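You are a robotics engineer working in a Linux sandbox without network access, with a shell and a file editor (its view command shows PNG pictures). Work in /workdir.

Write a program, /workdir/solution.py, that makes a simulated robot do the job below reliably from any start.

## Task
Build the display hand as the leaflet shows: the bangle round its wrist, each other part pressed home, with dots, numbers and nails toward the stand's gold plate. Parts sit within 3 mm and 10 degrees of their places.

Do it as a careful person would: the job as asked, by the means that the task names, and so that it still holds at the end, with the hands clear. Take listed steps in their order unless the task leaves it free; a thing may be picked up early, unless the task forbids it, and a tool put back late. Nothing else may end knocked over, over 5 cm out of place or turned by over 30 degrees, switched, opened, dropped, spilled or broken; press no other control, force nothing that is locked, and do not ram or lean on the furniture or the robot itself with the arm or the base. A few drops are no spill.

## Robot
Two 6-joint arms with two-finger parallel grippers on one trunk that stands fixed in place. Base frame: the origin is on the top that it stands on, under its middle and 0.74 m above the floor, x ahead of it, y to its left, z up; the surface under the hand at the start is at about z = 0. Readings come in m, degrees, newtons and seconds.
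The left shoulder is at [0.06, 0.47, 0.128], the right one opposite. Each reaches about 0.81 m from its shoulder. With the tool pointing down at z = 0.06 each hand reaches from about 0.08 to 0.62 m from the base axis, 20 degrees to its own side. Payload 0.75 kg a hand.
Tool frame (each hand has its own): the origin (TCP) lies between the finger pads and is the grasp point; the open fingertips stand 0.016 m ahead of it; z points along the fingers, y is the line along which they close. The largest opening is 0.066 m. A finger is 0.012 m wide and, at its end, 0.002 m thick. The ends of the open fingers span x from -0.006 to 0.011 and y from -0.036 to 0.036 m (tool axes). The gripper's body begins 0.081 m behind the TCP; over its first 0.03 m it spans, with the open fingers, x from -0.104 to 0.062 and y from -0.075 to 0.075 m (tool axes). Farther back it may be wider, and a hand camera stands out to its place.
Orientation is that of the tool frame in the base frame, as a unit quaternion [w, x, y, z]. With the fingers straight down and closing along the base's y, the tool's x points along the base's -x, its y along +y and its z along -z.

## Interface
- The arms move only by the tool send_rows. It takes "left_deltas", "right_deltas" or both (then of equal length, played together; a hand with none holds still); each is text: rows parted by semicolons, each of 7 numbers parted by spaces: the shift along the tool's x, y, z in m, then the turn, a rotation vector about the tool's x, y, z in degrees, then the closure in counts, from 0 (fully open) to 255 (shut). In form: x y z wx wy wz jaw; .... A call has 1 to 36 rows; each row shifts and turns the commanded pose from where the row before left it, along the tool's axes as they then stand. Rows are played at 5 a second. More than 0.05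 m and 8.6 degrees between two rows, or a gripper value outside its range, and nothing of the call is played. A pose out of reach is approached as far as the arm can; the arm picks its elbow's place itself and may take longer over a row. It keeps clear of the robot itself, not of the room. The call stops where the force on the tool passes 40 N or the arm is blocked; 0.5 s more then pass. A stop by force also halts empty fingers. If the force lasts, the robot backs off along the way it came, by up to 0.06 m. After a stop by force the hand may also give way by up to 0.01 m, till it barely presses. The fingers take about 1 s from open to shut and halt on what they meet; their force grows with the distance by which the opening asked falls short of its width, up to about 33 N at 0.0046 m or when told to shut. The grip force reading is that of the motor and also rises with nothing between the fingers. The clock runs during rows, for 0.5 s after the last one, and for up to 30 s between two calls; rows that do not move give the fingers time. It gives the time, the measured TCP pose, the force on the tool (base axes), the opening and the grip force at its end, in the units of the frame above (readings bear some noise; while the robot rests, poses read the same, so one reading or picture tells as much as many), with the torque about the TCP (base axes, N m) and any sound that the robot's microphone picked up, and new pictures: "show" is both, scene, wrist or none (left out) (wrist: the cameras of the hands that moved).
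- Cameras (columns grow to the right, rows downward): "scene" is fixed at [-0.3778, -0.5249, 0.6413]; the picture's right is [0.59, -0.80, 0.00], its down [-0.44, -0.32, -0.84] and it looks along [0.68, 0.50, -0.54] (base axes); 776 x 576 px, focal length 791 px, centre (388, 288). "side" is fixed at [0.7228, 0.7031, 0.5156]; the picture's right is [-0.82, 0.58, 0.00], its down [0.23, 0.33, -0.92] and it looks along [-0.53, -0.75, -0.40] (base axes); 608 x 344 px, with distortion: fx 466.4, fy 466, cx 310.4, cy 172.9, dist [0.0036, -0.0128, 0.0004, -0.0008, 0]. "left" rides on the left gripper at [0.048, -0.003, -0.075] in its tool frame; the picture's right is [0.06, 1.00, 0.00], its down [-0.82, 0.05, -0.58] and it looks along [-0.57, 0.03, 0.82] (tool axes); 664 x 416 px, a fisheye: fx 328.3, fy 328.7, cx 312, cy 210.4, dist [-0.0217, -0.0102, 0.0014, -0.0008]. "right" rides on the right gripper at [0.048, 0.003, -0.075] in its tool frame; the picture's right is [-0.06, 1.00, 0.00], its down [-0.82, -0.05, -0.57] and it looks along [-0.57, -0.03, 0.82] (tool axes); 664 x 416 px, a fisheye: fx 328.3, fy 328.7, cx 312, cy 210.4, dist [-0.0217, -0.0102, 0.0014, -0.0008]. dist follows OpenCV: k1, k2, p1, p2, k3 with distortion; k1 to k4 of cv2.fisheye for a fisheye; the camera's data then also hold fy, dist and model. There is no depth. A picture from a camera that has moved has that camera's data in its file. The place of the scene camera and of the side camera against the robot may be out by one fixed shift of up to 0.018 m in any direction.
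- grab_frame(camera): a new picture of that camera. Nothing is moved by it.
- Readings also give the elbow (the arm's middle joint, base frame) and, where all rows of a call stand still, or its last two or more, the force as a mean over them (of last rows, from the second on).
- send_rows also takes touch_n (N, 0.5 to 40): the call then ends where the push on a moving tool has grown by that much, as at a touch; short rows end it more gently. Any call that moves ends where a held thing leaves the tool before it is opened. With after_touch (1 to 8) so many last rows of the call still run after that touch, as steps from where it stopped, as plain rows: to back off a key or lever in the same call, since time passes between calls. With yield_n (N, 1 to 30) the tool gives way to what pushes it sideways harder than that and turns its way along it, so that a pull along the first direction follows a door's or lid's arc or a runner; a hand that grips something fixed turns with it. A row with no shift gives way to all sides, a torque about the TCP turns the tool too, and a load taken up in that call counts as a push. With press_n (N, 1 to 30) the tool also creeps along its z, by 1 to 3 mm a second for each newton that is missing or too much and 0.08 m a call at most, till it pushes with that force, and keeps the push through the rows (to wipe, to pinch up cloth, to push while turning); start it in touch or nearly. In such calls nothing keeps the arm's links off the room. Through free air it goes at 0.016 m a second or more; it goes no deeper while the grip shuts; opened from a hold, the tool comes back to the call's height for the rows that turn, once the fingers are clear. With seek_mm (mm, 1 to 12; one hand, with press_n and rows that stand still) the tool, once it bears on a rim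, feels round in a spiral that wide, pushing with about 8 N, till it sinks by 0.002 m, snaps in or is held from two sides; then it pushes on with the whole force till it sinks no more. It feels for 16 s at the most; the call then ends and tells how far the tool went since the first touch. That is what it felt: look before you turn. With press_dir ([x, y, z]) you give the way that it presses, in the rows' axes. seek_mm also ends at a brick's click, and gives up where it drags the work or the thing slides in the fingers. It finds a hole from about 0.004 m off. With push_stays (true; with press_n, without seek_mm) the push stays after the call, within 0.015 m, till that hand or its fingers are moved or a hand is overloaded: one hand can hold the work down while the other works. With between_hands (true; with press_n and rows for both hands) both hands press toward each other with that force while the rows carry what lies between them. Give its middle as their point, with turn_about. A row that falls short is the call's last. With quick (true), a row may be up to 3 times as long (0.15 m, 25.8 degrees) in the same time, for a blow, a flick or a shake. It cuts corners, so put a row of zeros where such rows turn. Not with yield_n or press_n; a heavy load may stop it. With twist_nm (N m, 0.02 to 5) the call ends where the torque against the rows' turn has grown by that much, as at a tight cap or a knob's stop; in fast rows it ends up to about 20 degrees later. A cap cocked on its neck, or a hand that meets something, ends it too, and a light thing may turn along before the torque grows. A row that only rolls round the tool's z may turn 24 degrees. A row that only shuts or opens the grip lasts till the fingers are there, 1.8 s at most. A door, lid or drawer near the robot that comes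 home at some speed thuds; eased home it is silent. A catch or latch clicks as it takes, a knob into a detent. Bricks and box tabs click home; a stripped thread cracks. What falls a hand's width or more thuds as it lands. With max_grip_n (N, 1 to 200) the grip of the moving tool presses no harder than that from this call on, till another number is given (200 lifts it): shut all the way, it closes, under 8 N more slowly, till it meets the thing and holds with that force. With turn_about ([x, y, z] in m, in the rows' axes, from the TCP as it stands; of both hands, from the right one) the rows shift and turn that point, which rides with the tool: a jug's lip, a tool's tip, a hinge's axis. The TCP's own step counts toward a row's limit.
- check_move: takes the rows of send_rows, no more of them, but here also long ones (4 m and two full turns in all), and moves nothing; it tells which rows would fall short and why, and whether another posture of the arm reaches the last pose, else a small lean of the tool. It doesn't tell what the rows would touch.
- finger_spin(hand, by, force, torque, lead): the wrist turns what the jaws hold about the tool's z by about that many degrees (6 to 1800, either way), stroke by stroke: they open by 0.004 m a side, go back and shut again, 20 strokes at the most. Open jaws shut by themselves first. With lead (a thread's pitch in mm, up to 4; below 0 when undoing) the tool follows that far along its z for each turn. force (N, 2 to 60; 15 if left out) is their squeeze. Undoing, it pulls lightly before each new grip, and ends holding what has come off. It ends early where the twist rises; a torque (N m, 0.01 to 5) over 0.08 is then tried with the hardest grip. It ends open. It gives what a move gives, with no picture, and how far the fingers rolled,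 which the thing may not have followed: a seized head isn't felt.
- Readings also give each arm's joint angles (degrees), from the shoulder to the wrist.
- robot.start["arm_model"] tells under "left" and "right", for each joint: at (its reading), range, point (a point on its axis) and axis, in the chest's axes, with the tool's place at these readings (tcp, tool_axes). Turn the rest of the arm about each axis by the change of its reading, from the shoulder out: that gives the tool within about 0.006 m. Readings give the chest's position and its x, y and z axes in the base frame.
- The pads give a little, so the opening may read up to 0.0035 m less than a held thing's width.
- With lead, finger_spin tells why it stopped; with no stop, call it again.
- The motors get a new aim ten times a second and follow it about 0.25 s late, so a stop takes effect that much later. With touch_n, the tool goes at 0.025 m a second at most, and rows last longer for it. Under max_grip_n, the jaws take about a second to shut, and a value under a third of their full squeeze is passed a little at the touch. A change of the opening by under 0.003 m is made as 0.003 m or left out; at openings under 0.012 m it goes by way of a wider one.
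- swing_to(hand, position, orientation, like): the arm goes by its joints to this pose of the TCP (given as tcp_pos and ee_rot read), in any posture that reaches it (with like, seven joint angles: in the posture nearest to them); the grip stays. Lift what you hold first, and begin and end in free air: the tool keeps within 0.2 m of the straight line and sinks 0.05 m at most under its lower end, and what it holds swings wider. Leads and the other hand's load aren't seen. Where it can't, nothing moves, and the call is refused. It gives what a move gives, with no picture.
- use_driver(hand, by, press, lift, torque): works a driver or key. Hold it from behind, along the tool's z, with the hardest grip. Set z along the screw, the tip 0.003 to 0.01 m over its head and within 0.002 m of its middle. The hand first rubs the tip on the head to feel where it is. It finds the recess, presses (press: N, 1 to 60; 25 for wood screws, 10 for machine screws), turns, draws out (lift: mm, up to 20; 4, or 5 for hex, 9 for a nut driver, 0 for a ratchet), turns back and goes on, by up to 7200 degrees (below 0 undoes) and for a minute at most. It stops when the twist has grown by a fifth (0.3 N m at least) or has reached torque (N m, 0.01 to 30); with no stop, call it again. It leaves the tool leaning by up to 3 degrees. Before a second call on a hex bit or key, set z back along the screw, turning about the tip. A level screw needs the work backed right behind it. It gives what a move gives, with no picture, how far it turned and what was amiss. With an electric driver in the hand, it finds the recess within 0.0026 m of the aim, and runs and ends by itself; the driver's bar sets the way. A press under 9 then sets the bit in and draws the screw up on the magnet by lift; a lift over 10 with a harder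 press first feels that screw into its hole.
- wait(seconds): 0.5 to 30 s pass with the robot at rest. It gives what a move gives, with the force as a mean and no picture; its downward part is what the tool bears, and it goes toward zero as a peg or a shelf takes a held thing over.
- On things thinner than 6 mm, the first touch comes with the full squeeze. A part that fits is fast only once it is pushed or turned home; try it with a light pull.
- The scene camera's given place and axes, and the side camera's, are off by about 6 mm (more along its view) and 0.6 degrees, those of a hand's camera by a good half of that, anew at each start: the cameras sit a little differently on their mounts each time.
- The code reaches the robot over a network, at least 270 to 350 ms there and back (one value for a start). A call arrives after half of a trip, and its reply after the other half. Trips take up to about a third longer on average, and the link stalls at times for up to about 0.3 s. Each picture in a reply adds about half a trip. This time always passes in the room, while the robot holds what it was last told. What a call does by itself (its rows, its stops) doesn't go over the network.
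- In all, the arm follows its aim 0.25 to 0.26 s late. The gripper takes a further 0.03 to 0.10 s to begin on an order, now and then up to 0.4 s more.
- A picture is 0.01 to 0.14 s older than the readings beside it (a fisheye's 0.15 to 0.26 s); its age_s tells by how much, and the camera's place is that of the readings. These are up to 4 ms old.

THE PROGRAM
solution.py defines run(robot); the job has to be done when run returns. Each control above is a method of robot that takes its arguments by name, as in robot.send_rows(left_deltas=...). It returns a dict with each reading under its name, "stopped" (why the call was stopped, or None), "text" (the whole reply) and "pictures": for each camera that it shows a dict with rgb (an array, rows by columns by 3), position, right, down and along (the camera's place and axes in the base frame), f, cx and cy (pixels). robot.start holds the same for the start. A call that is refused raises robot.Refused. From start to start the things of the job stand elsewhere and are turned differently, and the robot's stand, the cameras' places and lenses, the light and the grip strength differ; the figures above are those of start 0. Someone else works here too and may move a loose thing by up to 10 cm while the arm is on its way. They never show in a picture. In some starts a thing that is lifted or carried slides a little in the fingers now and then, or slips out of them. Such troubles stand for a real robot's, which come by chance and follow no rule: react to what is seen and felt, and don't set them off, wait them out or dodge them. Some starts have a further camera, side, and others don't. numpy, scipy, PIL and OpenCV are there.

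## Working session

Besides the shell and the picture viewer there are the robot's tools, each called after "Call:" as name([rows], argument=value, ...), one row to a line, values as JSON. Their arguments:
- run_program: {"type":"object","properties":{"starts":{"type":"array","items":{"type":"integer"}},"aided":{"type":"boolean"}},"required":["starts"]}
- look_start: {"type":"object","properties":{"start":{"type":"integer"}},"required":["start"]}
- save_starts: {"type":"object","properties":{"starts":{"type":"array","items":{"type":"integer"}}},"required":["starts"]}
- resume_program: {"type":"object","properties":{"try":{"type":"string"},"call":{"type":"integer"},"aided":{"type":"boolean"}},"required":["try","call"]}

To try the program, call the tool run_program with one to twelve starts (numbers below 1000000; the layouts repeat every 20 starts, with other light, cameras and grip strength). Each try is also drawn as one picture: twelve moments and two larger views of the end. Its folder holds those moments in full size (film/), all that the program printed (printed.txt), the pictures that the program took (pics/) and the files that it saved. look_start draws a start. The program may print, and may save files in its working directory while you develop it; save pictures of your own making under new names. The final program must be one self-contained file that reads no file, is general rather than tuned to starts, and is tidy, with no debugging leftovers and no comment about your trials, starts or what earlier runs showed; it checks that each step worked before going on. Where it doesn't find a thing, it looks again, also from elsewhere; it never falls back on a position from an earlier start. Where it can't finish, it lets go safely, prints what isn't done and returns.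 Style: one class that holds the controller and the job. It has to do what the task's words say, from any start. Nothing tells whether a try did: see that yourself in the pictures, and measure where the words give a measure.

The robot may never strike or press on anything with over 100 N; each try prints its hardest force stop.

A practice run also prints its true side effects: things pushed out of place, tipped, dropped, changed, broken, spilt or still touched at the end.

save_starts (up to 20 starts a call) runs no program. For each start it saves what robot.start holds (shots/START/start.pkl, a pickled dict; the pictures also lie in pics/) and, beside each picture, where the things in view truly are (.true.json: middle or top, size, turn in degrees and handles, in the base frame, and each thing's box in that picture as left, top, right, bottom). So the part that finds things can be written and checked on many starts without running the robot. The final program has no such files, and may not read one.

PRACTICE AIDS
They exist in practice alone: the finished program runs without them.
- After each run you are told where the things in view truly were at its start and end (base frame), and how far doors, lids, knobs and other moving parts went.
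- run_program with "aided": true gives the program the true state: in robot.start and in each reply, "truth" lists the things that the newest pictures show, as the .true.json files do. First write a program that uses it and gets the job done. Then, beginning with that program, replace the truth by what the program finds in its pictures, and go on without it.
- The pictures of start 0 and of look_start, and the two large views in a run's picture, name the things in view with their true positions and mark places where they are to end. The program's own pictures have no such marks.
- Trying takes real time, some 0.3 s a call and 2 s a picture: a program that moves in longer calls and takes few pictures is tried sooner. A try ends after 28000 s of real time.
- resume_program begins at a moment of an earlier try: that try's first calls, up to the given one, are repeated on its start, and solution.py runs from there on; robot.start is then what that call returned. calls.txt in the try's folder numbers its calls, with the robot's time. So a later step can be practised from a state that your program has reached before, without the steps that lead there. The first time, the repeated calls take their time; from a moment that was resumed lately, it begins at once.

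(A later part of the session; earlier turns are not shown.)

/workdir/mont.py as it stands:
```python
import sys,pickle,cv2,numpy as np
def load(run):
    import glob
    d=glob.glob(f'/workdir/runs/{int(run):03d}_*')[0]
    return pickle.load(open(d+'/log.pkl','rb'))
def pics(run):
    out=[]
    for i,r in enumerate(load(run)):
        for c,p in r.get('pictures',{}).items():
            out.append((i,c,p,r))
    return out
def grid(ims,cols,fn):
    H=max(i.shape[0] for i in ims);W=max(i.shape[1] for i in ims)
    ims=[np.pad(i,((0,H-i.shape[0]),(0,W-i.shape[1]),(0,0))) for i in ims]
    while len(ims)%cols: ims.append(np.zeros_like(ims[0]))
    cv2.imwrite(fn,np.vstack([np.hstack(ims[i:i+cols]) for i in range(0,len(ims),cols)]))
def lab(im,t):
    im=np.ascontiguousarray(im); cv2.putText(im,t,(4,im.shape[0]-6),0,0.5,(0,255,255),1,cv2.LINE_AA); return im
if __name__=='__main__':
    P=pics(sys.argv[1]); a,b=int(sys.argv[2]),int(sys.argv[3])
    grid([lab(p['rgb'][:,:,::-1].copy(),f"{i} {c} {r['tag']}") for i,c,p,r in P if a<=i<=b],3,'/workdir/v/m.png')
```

View /workdir/v/m1.png

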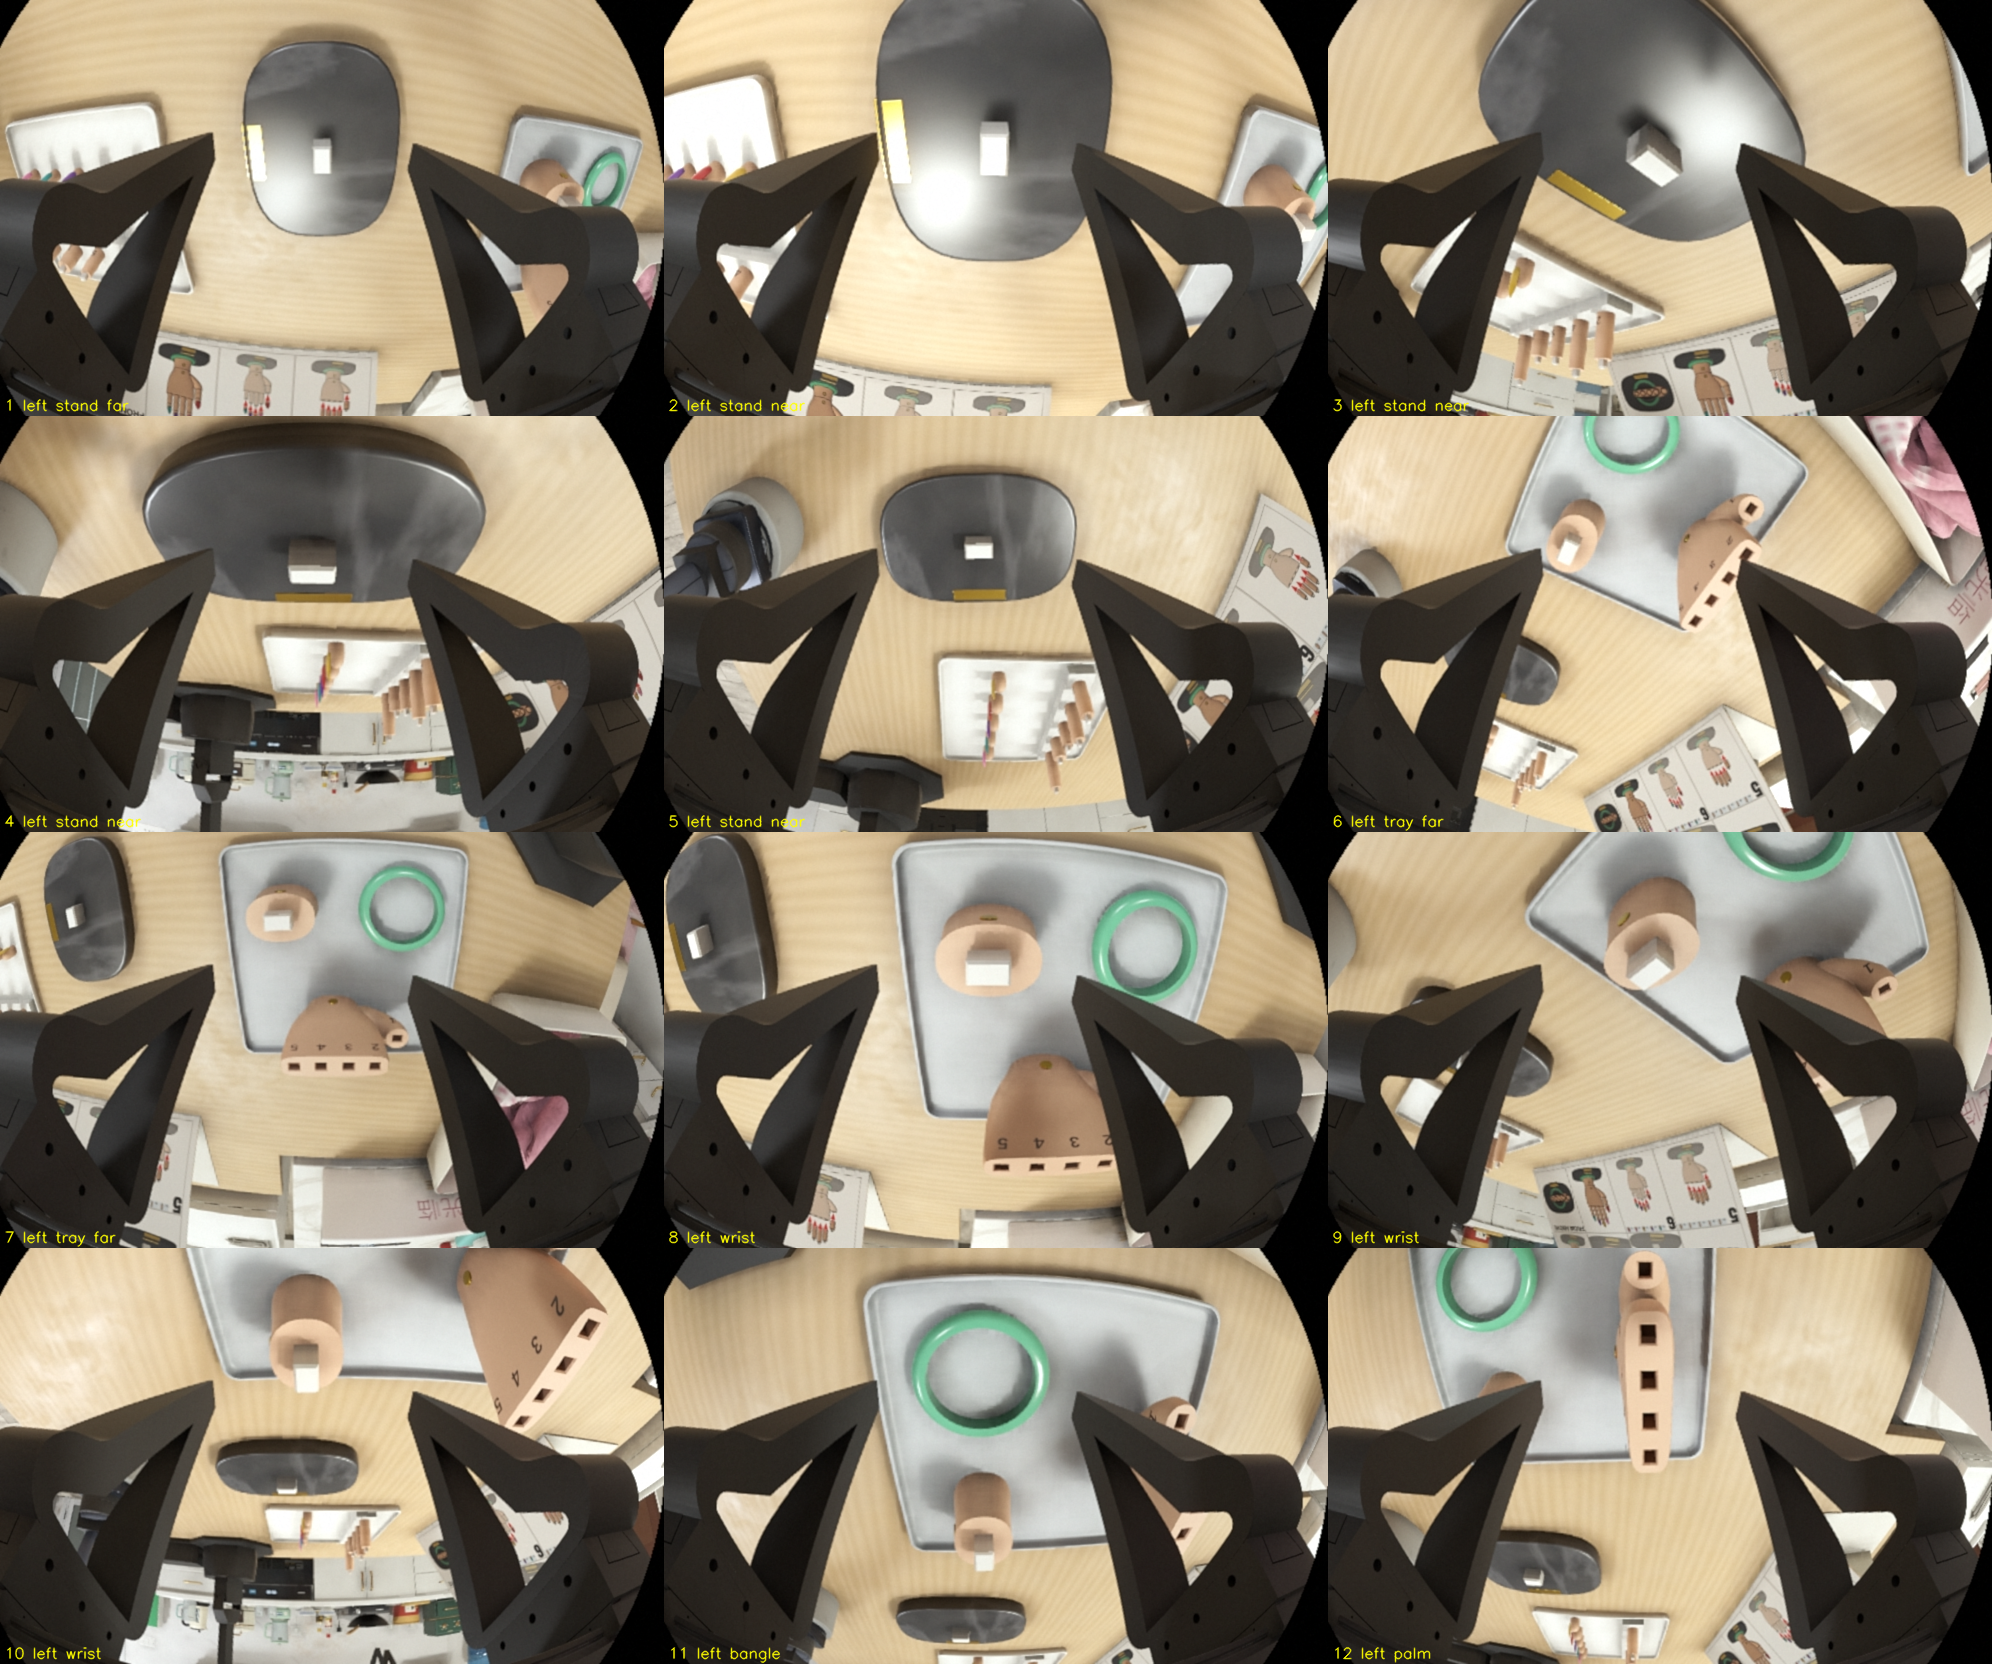

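View /workdir/v/m2.png

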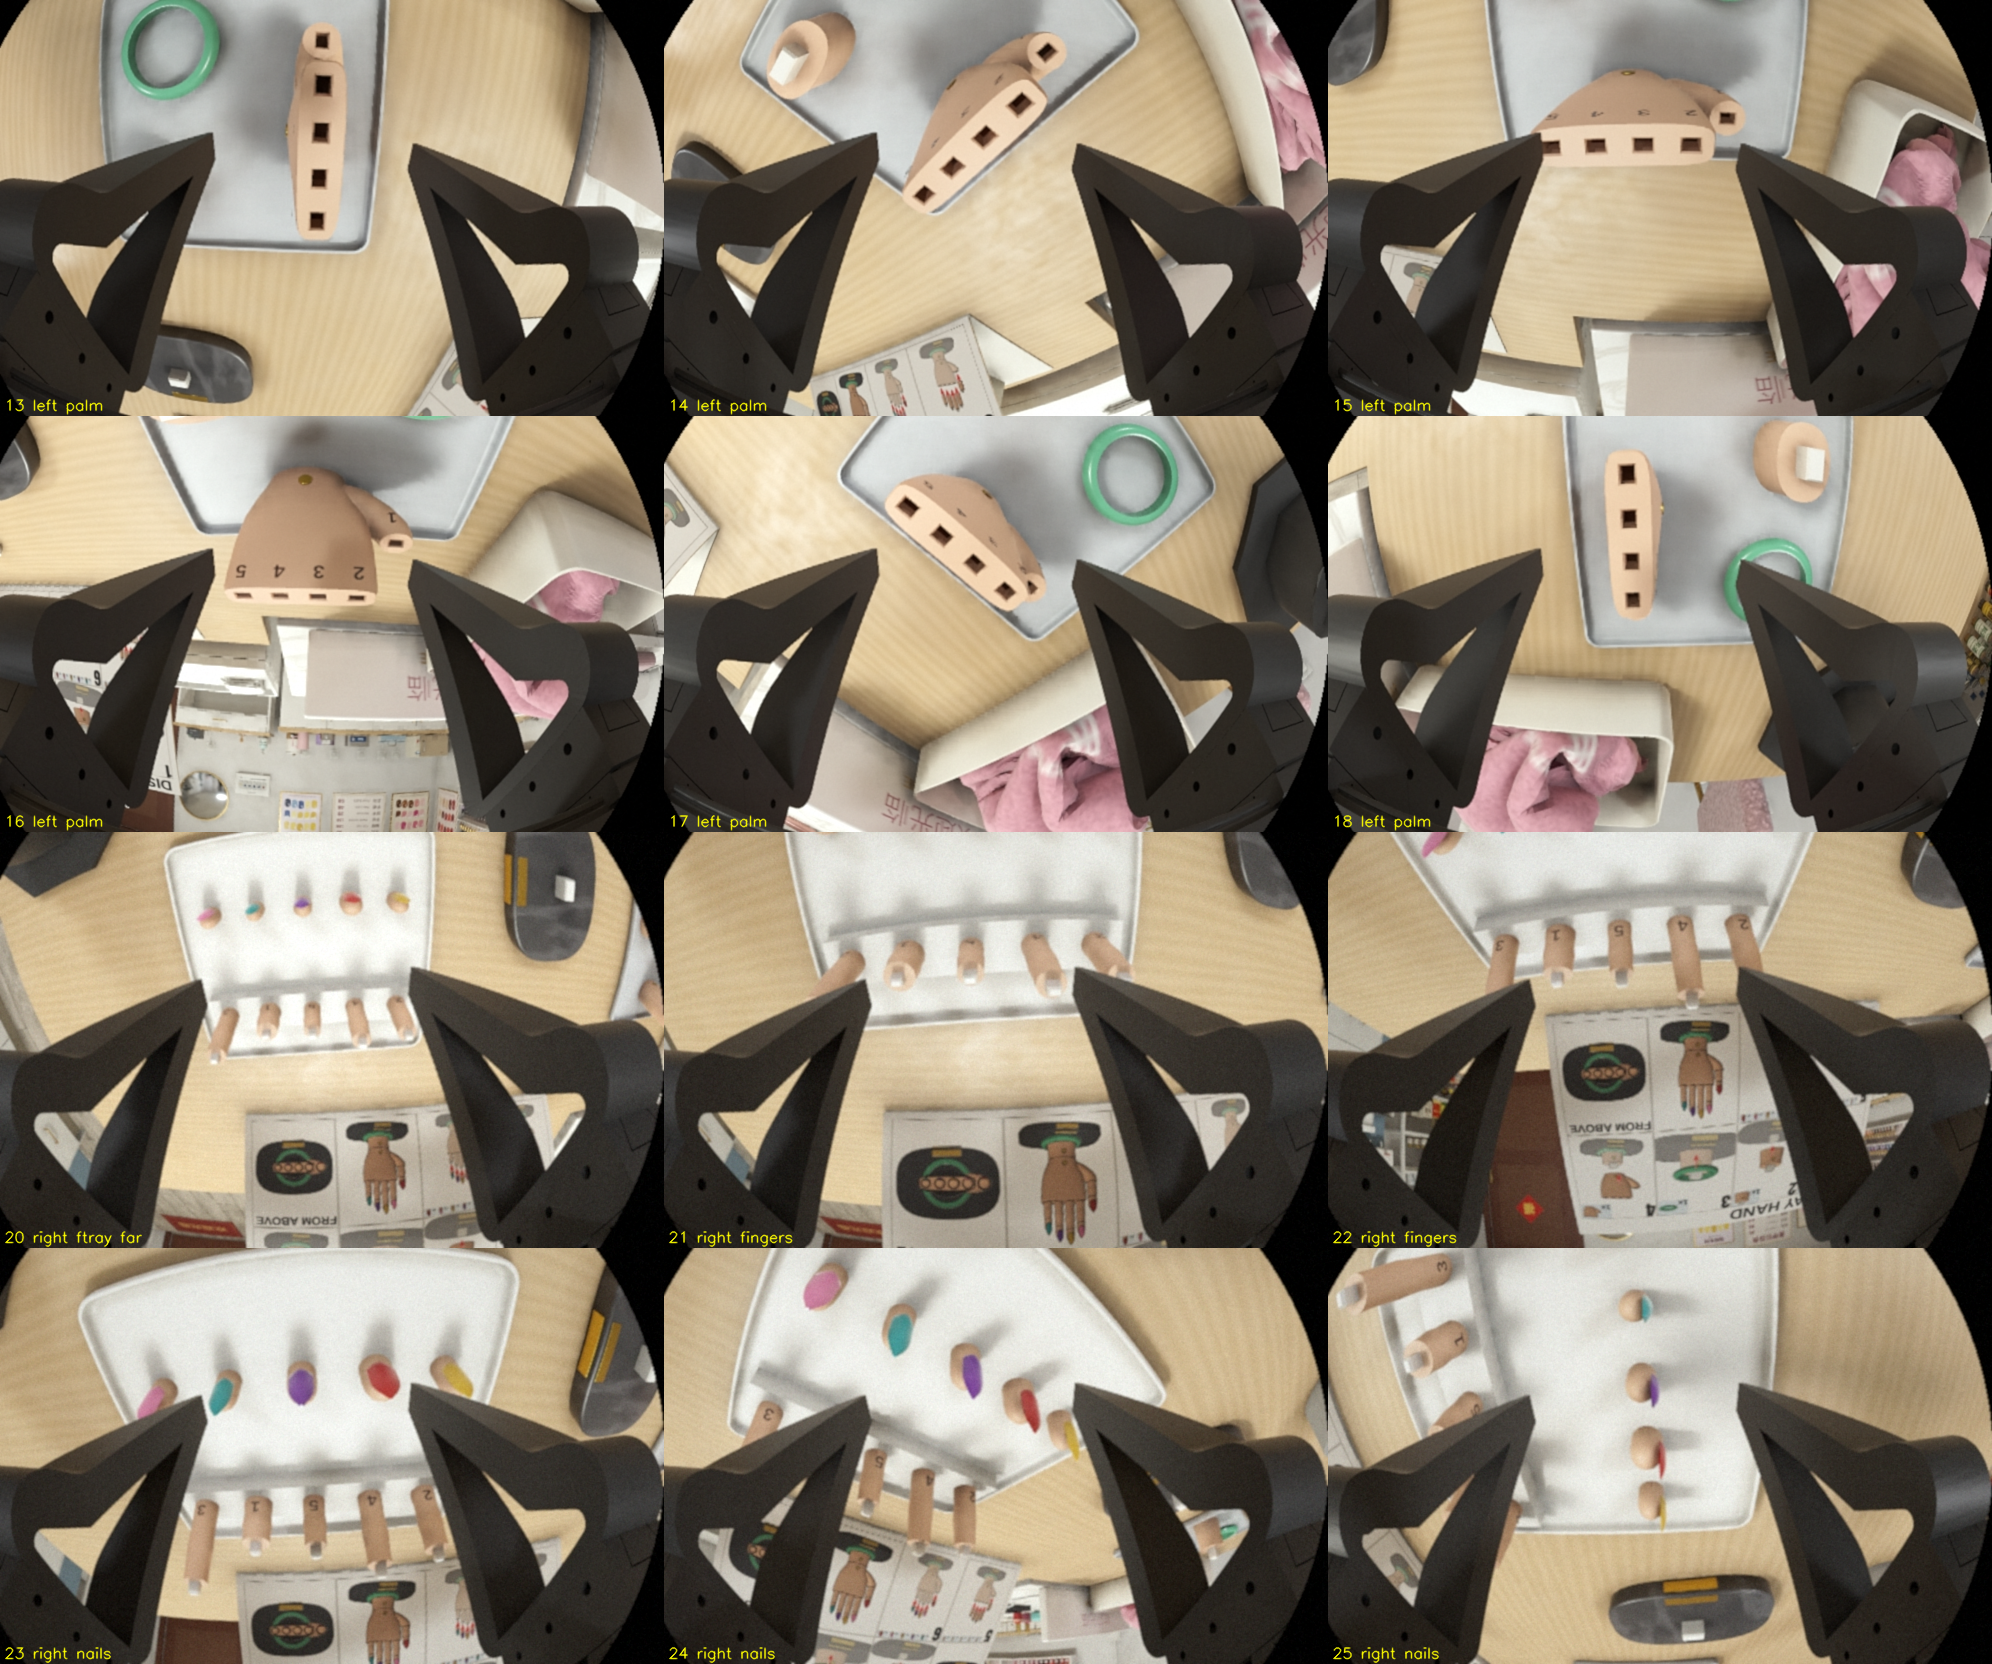

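```bash
cd /workdir && cat > crop.py <<'EOF'
import sys
from mont import *
def crops(run,spec,cols=4,S=480,fn='/workdir/v/c.png'):
    P={(i,c):p for i,c,p,r in pics(run)}
    ims=[]
    for i,x,y,w in spec:
        p=[v for k,v in P.items() if k[0]==i and k[1] in('left','right')][0]
        k=S/w; M=np.array([[k,0,S/2-k*x],[0,k,S/2-k*y]])
        ims.append(lab(cv2.warpAffine(p['rgb'][:,:,::-1].copy(),M,(S,S),flags=cv2.INTER_CUBIC),f'{i} ({x},{y}) {w}px'))
    grid(ims,cols,fn)
if __name__=='__main__':
    crops(sys.argv[1],eval(sys.argv[2]),*[int(a) for a in sys.argv[3:]])
EOF
python3 crop.py 4 "[(3,325,155,100),(4,312,145,100),(9,325,105,140),(10,308,90,140),(14,360,90,140),(13,320,70,120),(22,330,130,130),(24,330,120,140),(25,315,170,140),(26,315,150,160),(28,315,150,160),(29,315,150,160)]" 4 440
```

```text
(no output)
```

View /workdir/v/c.png

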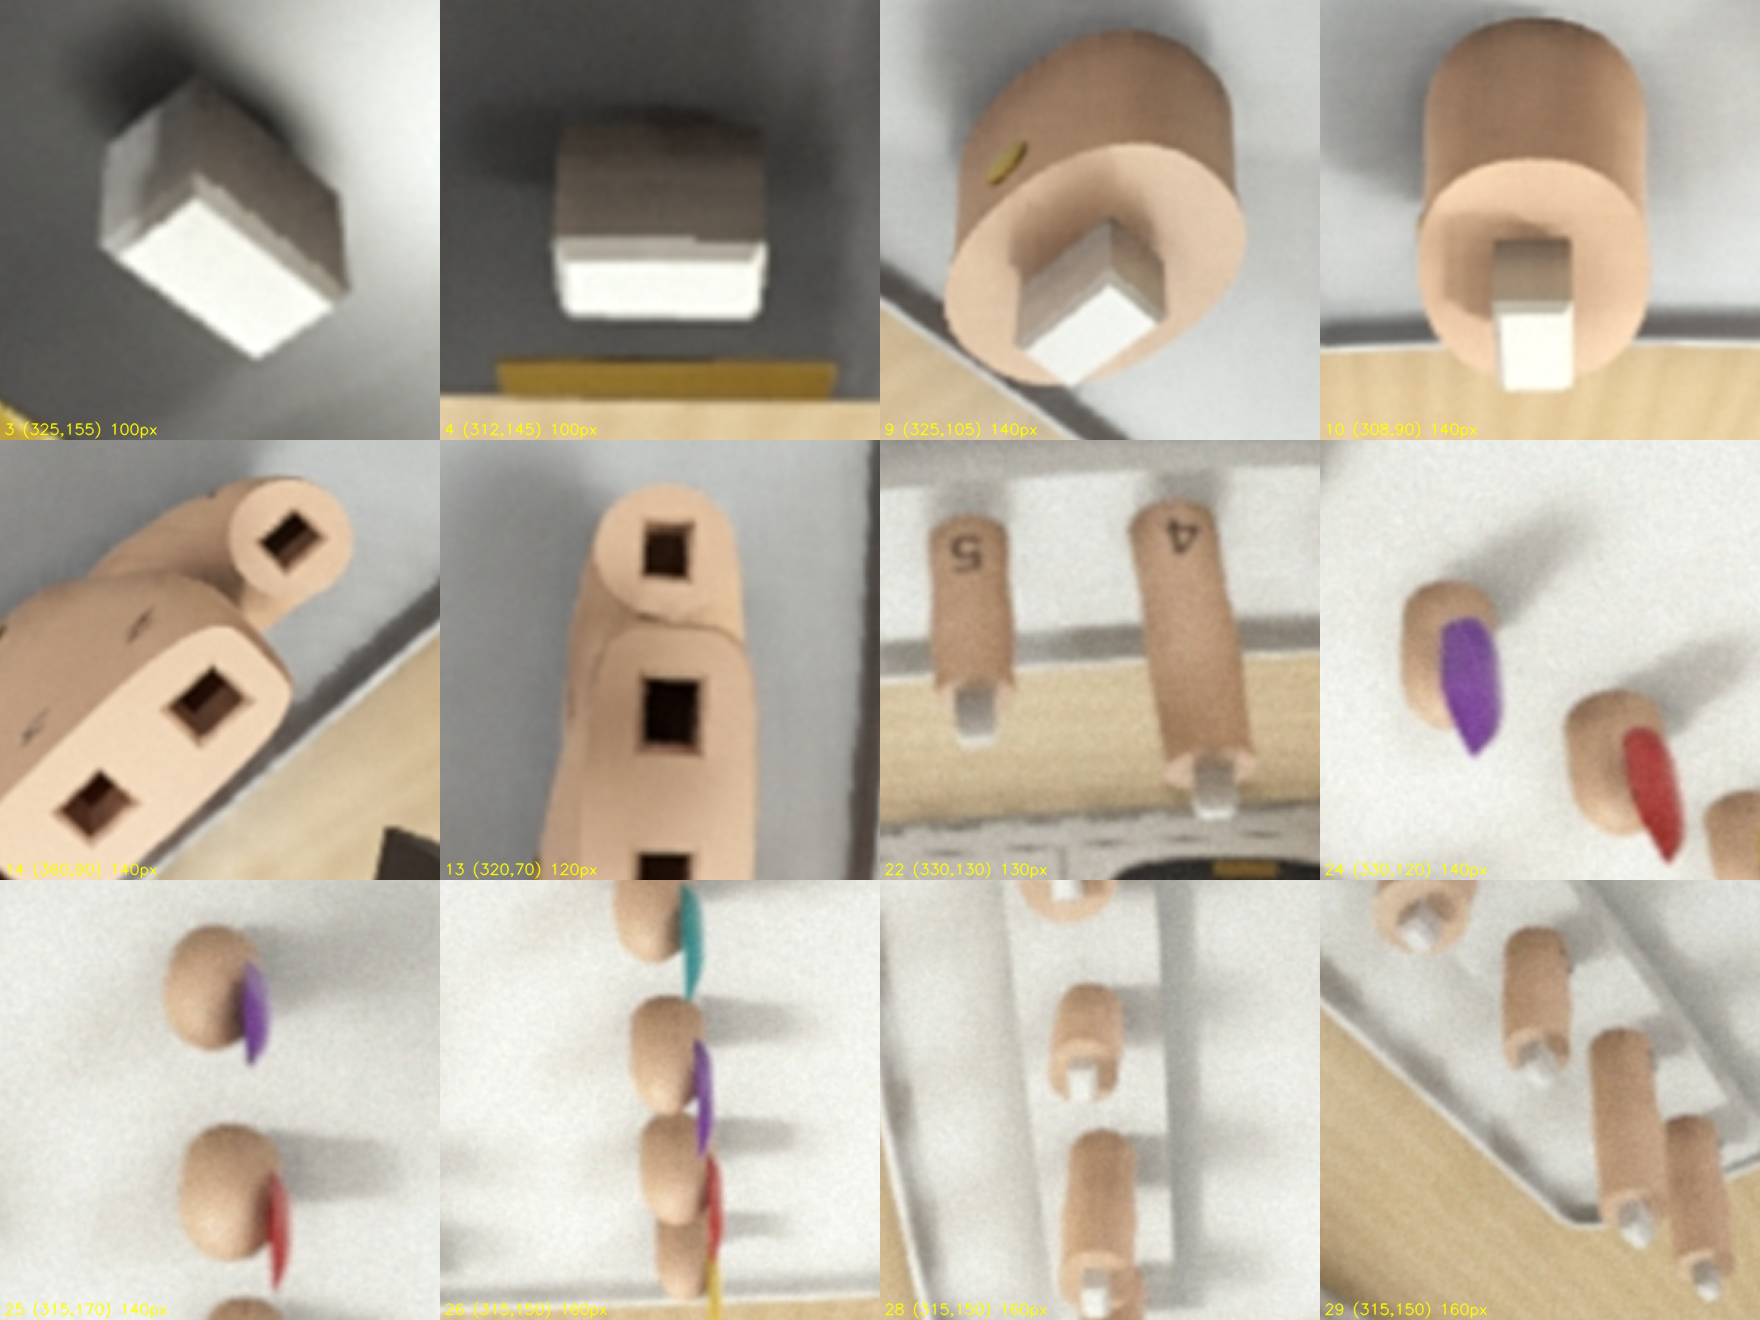

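```bash
cd /workdir && cat > vis.py <<'EOF'
import numpy as np, cv2
from scipy.spatial.transform import Rotation as Rot
from scipy.spatial import ConvexHull
from scipy import ndimage as ndi
def rv(v): return Rot.from_rotvec(v).as_matrix()
def lg(R): return Rot.from_matrix(R).as_rotvec()
def Rz(d): return rv([0,0,np.radians(d)])
def se3(R=np.eye(3),p=(0,0,0)):
    T=np.eye(4);T[:3,:3]=R;T[:3,3]=p;return T
def inv(T): return se3(T[:3,:3].T,-T[:3,:3].T@T[:3,3])
def ap(T,P): return np.asarray(P)@T[:3,:3].T+T[:3,3]
def nudge(T,d): return se3(rv(d[3:])@T[:3,:3],T[:3,3]+d[:3])
def unit(v): return v/np.maximum(np.linalg.norm(v,axis=-1,keepdims=True),1e-12)
def campose(p):
    R=np.array([p['right'],p['down'],p['along']]).T
    return se3(Rot.from_matrix(R).as_matrix(),p['position'])
def toolpose(r,h):
    q=r[h+'_ee_rot']; return se3(Rot.from_quat([q[1],q[2],q[3],q[0]]).as_matrix(),r[h+'_tcp_pos'])
class Lens:
    def __init__(s,p):
        s.f=np.array([p['f'],p.get('fy',p['f'])],float); s.c=np.array([p['cx'],p['cy']],float); s.k=np.array(p['dist'][:4],float); s.h,s.w=p['rgb'].shape[:2]
    def project(s,P):
        r=np.maximum(np.hypot(P[...,0],P[...,1]),1e-9); t=np.arctan2(r,P[...,2]); u=np.minimum(t*t,2.)
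        d=t*(1+u*(s.k[0]+u*(s.k[1]+u*(s.k[2]+u*s.k[3]))))
        return P[...,:2]*(d/r)[...,None]*s.f+s.c
    def jac(s,P):
        e=1e-5; u=s.project(P)
        return u,np.stack([(s.project(P+e*a)-u)/e for a in np.eye(3)],-1)
    def rays(s,uv):
        m=(np.asarray(uv,float)-s.c)/s.f; d=np.maximum(np.linalg.norm(m,axis=-1),1e-9); t=d.copy()
        for _ in range(8):
            u=t*t; t=d/(1+u*(s.k[0]+u*(s.k[1]+u*(s.k[2]+u*s.k[3]))))
        return np.concatenate([m*(np.sin(t)/d)[...,None],np.cos(t)[...,None]],-1)
def oval(z,a,b=None,e=2,x=0,y=0,n=40):
    b=a if b is None else b; t=np.arange(n)*2*np.pi/n; c,s=np.cos(t),np.sin(t)
    return np.c_[x+a*np.sign(c)*abs(c)**(2/e),y+b*np.sign(s)*abs(s)**(2/e),np.full(n,z)]
def rect(z,a,b=None,x=0,y=0):
    b=a if b is None else b
    return np.array([[x+a,y+b,z],[x-a,y+b,z],[x-a,y-b,z],[x+a,y-b,z]],float)
def rrect(z,a,r,m=5):
    out=[]
    for q,(sx,sy) in enumerate([(1,1),(-1,1),(-1,-1),(1,-1)]):
        t=(q+np.linspace(0,1,m))*np.pi/2
        out.append(np.c_[sx*(a-r)+r*np.cos(t),sy*(a-r)+r*np.sin(t),np.full(m,z)])
    return np.vstack(out)
class Piece:
    """rings: stack of closed outlines bottom to top (mm). marks: {ring index: cue} creases; side: cue of the outline"""
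    def __init__(s,rings,side=None,marks={},solid=True,closed=False,foot=None):
        V=np.array(rings,float)/1000; m,n=V.shape[:2]; s.V=V.reshape(-1,3); s.solid=solid and m>1
        idx=np.arange(m*n).reshape(m,n); nx=np.roll(idx,-1,1)
        N=unit(np.cross(s.V[nx[1:]]-s.V[idx[:-1]],s.V[idx[1:]]-s.V[nx[:-1]]))
        lo=np.tile([0,0,-1.],(1,n,1)) if m>1 else np.tile([0,0,1.],(1,n,1)); hi=np.tile([0,0,1.],(1,n,1))
        if closed: lo,hi=N[-1:],N[:1]
        A=np.concatenate([lo,N,hi])
        s.i=np.r_[idx.ravel(),idx[:-1].ravel()]; s.j=np.r_[nx.ravel(),idx[1:].ravel()]
        s.n1=np.r_[A[:-1].reshape(-1,3),np.roll(N,1,1).reshape(-1,3)]; s.n2=np.r_[A[1:].reshape(-1,3),N.reshape(-1,3)]
        s.sil=np.array([side or '']*len(s.i),object); s.cre=np.array(['']*len(s.i),object)
        if foot is not None: s.sil[:n]=foot
        s.out=s.n1+s.n2
        for k,c in marks.items():
            k%=m; sl=slice(k*n,k*n+n); s.cre[sl]=c
            if m==1: s.out[sl]=unit(np.cross(s.V[nx[0]]-s.V[idx[0]],[0,0,1.]))
        s.flat=m==1
    def planes(s):
        if not hasattr(s,'_pl'):
            s._pl=np.unique(np.round(ConvexHull(s.V,qhull_options='QJ').equations,4),axis=0)
            s.mid=s.V.mean(0); s.rad=np.linalg.norm(s.V-s.mid,axis=1).max()
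        return s._pl
    def samples(s,Tco,lens,gap=3.):
        eye=inv(Tco)[:3,3]; v=eye-s.V[s.i]
        f1=(s.n1*v).sum(1)>0; f2=(s.n2*v).sum(1)>0
        sil=(f1!=f2)&(s.sil!=''); cre=(s.cre!='')&(f2|f1)&~sil
        e=np.where(sil|cre)[0]
        U=lens.project(ap(Tco,s.V)); L=np.minimum(np.linalg.norm(U[s.i[e]]-U[s.j[e]],axis=1),600)
        cum=np.r_[0,np.cumsum(L)]; t=np.arange(gap/2,cum[-1],gap); k=np.searchsorted(cum,t)-1
        fr=(t-cum[k])/L[k]; e=e[k]
        out=np.where(sil[e,None]|s.flat,s.out[e],s.n1[e]*[1,1,0])
        return dict(i=s.i[e],j=s.j[e],fr=fr,out=out,cue=np.where(sil[e],s.sil[e],s.cre[e]))
    def pts(s,S): return s.V[S['i']]+(s.V[S['j']]-s.V[S['i']])*S['fr'][:,None]
    def hides(s,eye,P,grow=0.):
        pl=s.planes(); d=P-eye; L=np.linalg.norm(d,axis=1); d=d/L[:,None]
        res=np.zeros(len(P),bool); c=s.mid-eye
        near=np.where(c@c-(d@c)**2<(s.rad+grow)**2)[0]
        if len(near):
            a=d[near]@pl[:,:3].T; b=-(pl[:,:3]@eye+pl[:,3]-grow)
            t=b/np.where(abs(a)<1e-9,1e-9,a)
            tin=np.where(a<0,t,-1).max(1); tout=np.where(a>=0,t,9).min(1)
            res[near]=(tin<tout)&(tin<L[near]-0.0012-2*grow)&(tout>0)
        return res
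def features(rgb):
    I=cv2.GaussianBlur(rgb.astype(np.float32),(0,0),0.7)
    return I
def profile(I,u,n,L,step=0.5):
    t=np.arange(-L,L+step/2,step,dtype=np.float32)
    X=(u[:,None,:]+n[:,None,:]*t[None,:,None]).astype(np.float32); tg=np.c_[-n[:,1],n[:,0]].astype(np.float32)[:,None,:]
    return t,sum(cv2.remap(I,X+k*tg,None,cv2.INTER_LINEAR,borderMode=cv2.BORDER_REPLICATE) for k in(-1,0,1))/3
def search(I,u,n,cue,L):
    t,C=profile(I,u,n,L+3)
    Y=C@np.array([.3,.5,.2]); Ym=ndi.uniform_filter1d(Y,9,axis=1)+25
    warm=(C[...,0]-C[...,2])/(Y+15); red=(C[...,0]-2*C[...,1]+C[...,2])/(Y+15); green=(C[...,1]-C[...,0])/(Y+15)
    D=lambda F:ndi.gaussian_filter1d(F,1.5,axis=1,order=1)*2
    dY=D(Y)/Ym; dW=D(warm); dR=D(red); dG=D(green)
    mag=np.sqrt(dY**2+dW**2+3*dR**2)
    R={'any':mag,'dark':dY,'bright':-dY,'pale':dW,'skin':mag*np.where(dW<0.01,1,0.3),'warm':-dW,'green':-dG}
    G=np.zeros_like(Y)
    for c in set(cue): G[cue==c]=R[c][cue==c]
    pk=np.zeros_like(G,bool); pk[:,1:-1]=(G[:,1:-1]>=G[:,:-2])&(G[:,1:-1]>G[:,2:]); pk&=abs(t)<=L
    sc=np.where(pk,np.sqrt(np.maximum(G,0))*np.exp(-0.5*(t/(0.8*L))**2),0); k=np.clip(sc.argmax(1),1,len(t)-2); r=np.arange(len(u))
    a,b,c=G[r,k-1],G[r,k],G[r,k+1]
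    off=t[k]+0.5*np.clip(0.5*(a-c)/np.minimum(a-2*b+c,-1e-9),-1,1)
    return off,np.where(sc[r,k]>0,np.clip((b-0.012)/0.04,0,1),0)
def gather(bodies,Tc,lens,gap=3.,mask=None,use=None):
    """bodies: {name:(pose,[pieces])} -> samples"""
    Ti=inv(Tc); out=[]
    for name,(T,ps) in bodies.items():
        if use is not None and name not in use: continue
        for k,pc in enumerate(ps):
            S=pc.samples(Ti@T,lens,gap)
            if not len(S['i']): continue
            S['P']=ap(T,pc.pts(S)); S['dir']=unit(pc.V[S['j']]-pc.V[S['i']])@T[:3,:3].T; S['out']=S['out']@T[:3,:3].T
            S['body']=np.array([name]*len(S['i']),object); S['piece']=np.full(len(S['i']),k); out.append(S)
    S={k:np.concatenate([o[k] for o in out]) for k in out[0]}
    Pc=ap(Ti,S['P']); u,J=lens.jac(Pc); J=J@Ti[:3,:3]
    tg=unit(np.einsum('nij,nj->ni',J,S['dir'])); n=np.c_[-tg[:,1],tg[:,0]]
    n*=np.sign((n*np.einsum('nij,nj->ni',J,S['out'])).sum(1)+1e-12)[:,None]
    S.update(u=u,n=n,g=np.einsum('ni,nij->nj',n,J))
    ok=(u[:,0]>3)&(u[:,0]<lens.w-4)&(u[:,1]>3)&(u[:,1]<lens.h-4)&(np.linalg.norm(u-lens.c,axis=1)<335)
    if mask is not None:
        ui=np.clip(np.round(u).astype(int),0,[lens.w-1,lens.h-1]); ok&=~mask[ui[:,1],ui[:,0]]
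    S={k:v[ok] for k,v in S.items()}; ok=np.ones(len(S['u']),bool)
    for name,(T,ps) in bodies.items():
        Tb=inv(T); P=ap(Tb,S['P']); eye=ap(Tb,Tc[:3,3])
        for k,pc in enumerate(ps):
            if pc.solid:
                own=(S['body']==name)&(S['piece']==k)
                ok&=~(pc.hides(eye,P,0.0004)&~own)
    return {k:v[ok] for k,v in S.items()}
def draw(rgb,S,off=None,w=None,k=2):
    im=cv2.resize(rgb[:,:,::-1],None,fx=k,fy=k,interpolation=cv2.INTER_CUBIC)
    for i,u in enumerate(S['u']):
        q=tuple(np.round(((u+.5)*k-.5)*16).astype(int))
        if off is not None and w[i]>0.2:
            q2=tuple(np.round(((u+S['n'][i]*off[i]+.5)*k-.5)*16).astype(int)); cv2.line(im,q,q2,(0,0,255),1,cv2.LINE_AA,4)
        cv2.circle(im,q,12,(255,80,0),-1,cv2.LINE_AA,4)
    return im
EOF
cat > mdl0.py <<'EOF'
from vis import *
D0=dict(sa=78.5,sb=57,se=2.8,sh=20,sr=2.5,pa=10,pb=6,ph=14,pc=0.8,ga=20,gy0=-56,gy1=-47,gz=20.5,
 wa0=27.5,wb0=20.5,wa1=26,wb1=19.5,we=2.2,wh=42,
 br0=30,br1=38,
 ta=105,tr=12,th=12,tb=103,ua=105,ur=12,uh=12,ub=103,
 px=0,py=0,qa=43,qb=11,qe=4,qx=11,h2=-21,h3=0,h4=22,h5=43,hs=4.2,tx=-43,tz=46,trd=10.5,ty=0,
 )
for f in '12345': D0.update({'f%sr0'%f:{'1':10,'2':8.5,'3':9,'4':8,'5':7.5}[f],'f%sr1'%f:{'1':9,'2':7.5,'3':8,'4':7.3,'5':6.6}[f]})
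D0.update(fz=11,fp=8,fa=3,nz=14,nh=26)
FL={'1':49,'2':63,'3':76,'4':69,'5':53}
NAMES={'hand stand':'stand','jade bangle':'bangle','wrist piece':'wrist','palm piece':'palm','thumb piece':'f1','index finger piece':'f2','middle finger piece':'f3','ring finger piece':'f4','little finger piece':'f5','red nail tip':'n1','pink nail tip':'n2','gold nail tip':'n3','purple nail tip':'n4','teal nail tip':'n5','white finger tray':'white','grey hand part tray':'grey'}
for f,r in zip('12345',(8.5,7.5,8,7.4,6.5)): D0['n%sr'%f]=r
D0['ny']=1
def peg(z,d): return Piece([rect(z,d['pa'],d['pb']),rect(z+d['ph']-1.5,d['pa'],d['pb']),rect(z+d['ph'],d['pa']-d['pc'],d['pb']-d['pc'])],None,{-1:'bright'})
def build(name,d):
    g=type('D',(),d)
    if name=='stand':
        return [Piece([oval(0,g.sa,g.sb,g.se,n=64),oval(g.sh-g.sr,g.sa,g.sb,g.se,n=64),oval(g.sh-g.sr*.3,g.sa-g.sr*.3,g.sb-g.sr*.3,g.se,n=64),oval(g.sh,g.sa-g.sr,g.sb-g.sr,g.se,n=64)],'dark'),
          peg(34-g.ph,d),Piece([rect(g.gz,g.ga,(g.gy1-g.gy0)/2,0,(g.gy1+g.gy0)/2)],None,{0:'warm'})]
    if name=='wrist': return [Piece([oval(0,g.wa0,g.wb0,g.we),oval(g.wh,g.wa1,g.wb1,g.we)],'skin',{-1:'bright'}),peg(56-g.ph,d)]
    if name=='bangle':
        t=np.linspace(-np.pi,np.pi,13); m=(g.br0+g.br1)/2; r=(g.br1-g.br0)/2
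        return [Piece([oval(6+6*np.sin(a),m+r*np.cos(a)) for a in t],'green',solid=False,closed=True)]
    if name=='grey': return [Piece([rrect(0,g.tb,g.tr),rrect(g.th,g.ta,g.tr)],'pale',solid=False)]
    if name=='white': return [Piece([rrect(0,g.ub,g.ur),rrect(g.uh,g.ua,g.ur)],'pale',solid=False)]
    if name=='palm':
        ps=[Piece([oval(0,26,18,2.2,g.qx),oval(40,38,16,3,g.qx),oval(84,g.qa,g.qb,g.qe,g.qx,g.py)],None,{-1:'any'}),Piece([oval(g.tz-5,g.trd,x=g.tx),oval(g.tz,g.trd,x=g.tx,y=g.ty)],None,{-1:'any'})]
        ps+=[Piece([rect(84,g.hs,x=x,y=g.py)],None,{0:'dark'}) for x in(g.h2,g.h3,g.h4,g.h5)]+[Piece([rect(g.tz,g.hs,x=g.tx,y=g.ty)],None,{0:'dark'})]
        return ps
    if name[0]=='f':
        k=name[1]; L=FL[k]
        return [Piece([oval(g.fz,d[name+'r0'],n=32),oval(L-g.fp,d[name+'r1'],n=32)],'warm'),Piece([rect(L-g.fp,g.fa),rect(L,g.fa)],'pale')]
    if name[0]=='n':
        r=d[name+'r']; t=np.linspace(0,1.5,7)
        return [Piece([oval(0,r,y=g.ny,n=32)]+[oval(g.nz+(g.nh-g.nz)*np.sin(a),r*np.cos(a),y=g.ny,n=32) for a in t],'warm')]
def truth_poses(log):
    T={}
    for r in log:
        for t in r.get('truth',[]):
            if t['name'] in NAMES and NAMES[t['name']] not in T: T[NAMES[t['name']]]=se3(Rz(t['yaw']),[*t['centre'][:2],t['foot_top_z'][0]])
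    return T
def darkmask(P):
    M=np.max([cv2.GaussianBlur(p['rgb'],(0,0),1.5).max(2) for p in P],0)<115
    return cv2.dilate(M.astype(np.uint8),np.ones((9,9)))>0
EOF
cat > t1.py <<'EOF'
from mdl0 import *; from mont import *
P=[x for x in pics(4) if x[1] in('left','right')]; T=truth_poses(load(4)); B={n:(T[n],build(n,D0)) for n in T}
M={h:darkmask([p for i,c,p,r in P if c==h]) for h in('left','right')}
ims=[]
for i,c,p,r in P:
    if i in(5,7,13,20,23,27):
        S=gather(B,campose(p),Lens(p),mask=M[c]); ims.append(lab(draw(p['rgb'],S,k=1),str(i)))
grid(ims,3,'v/m.png')
EOF
python3 t1.py
```

```text
(no output)
```

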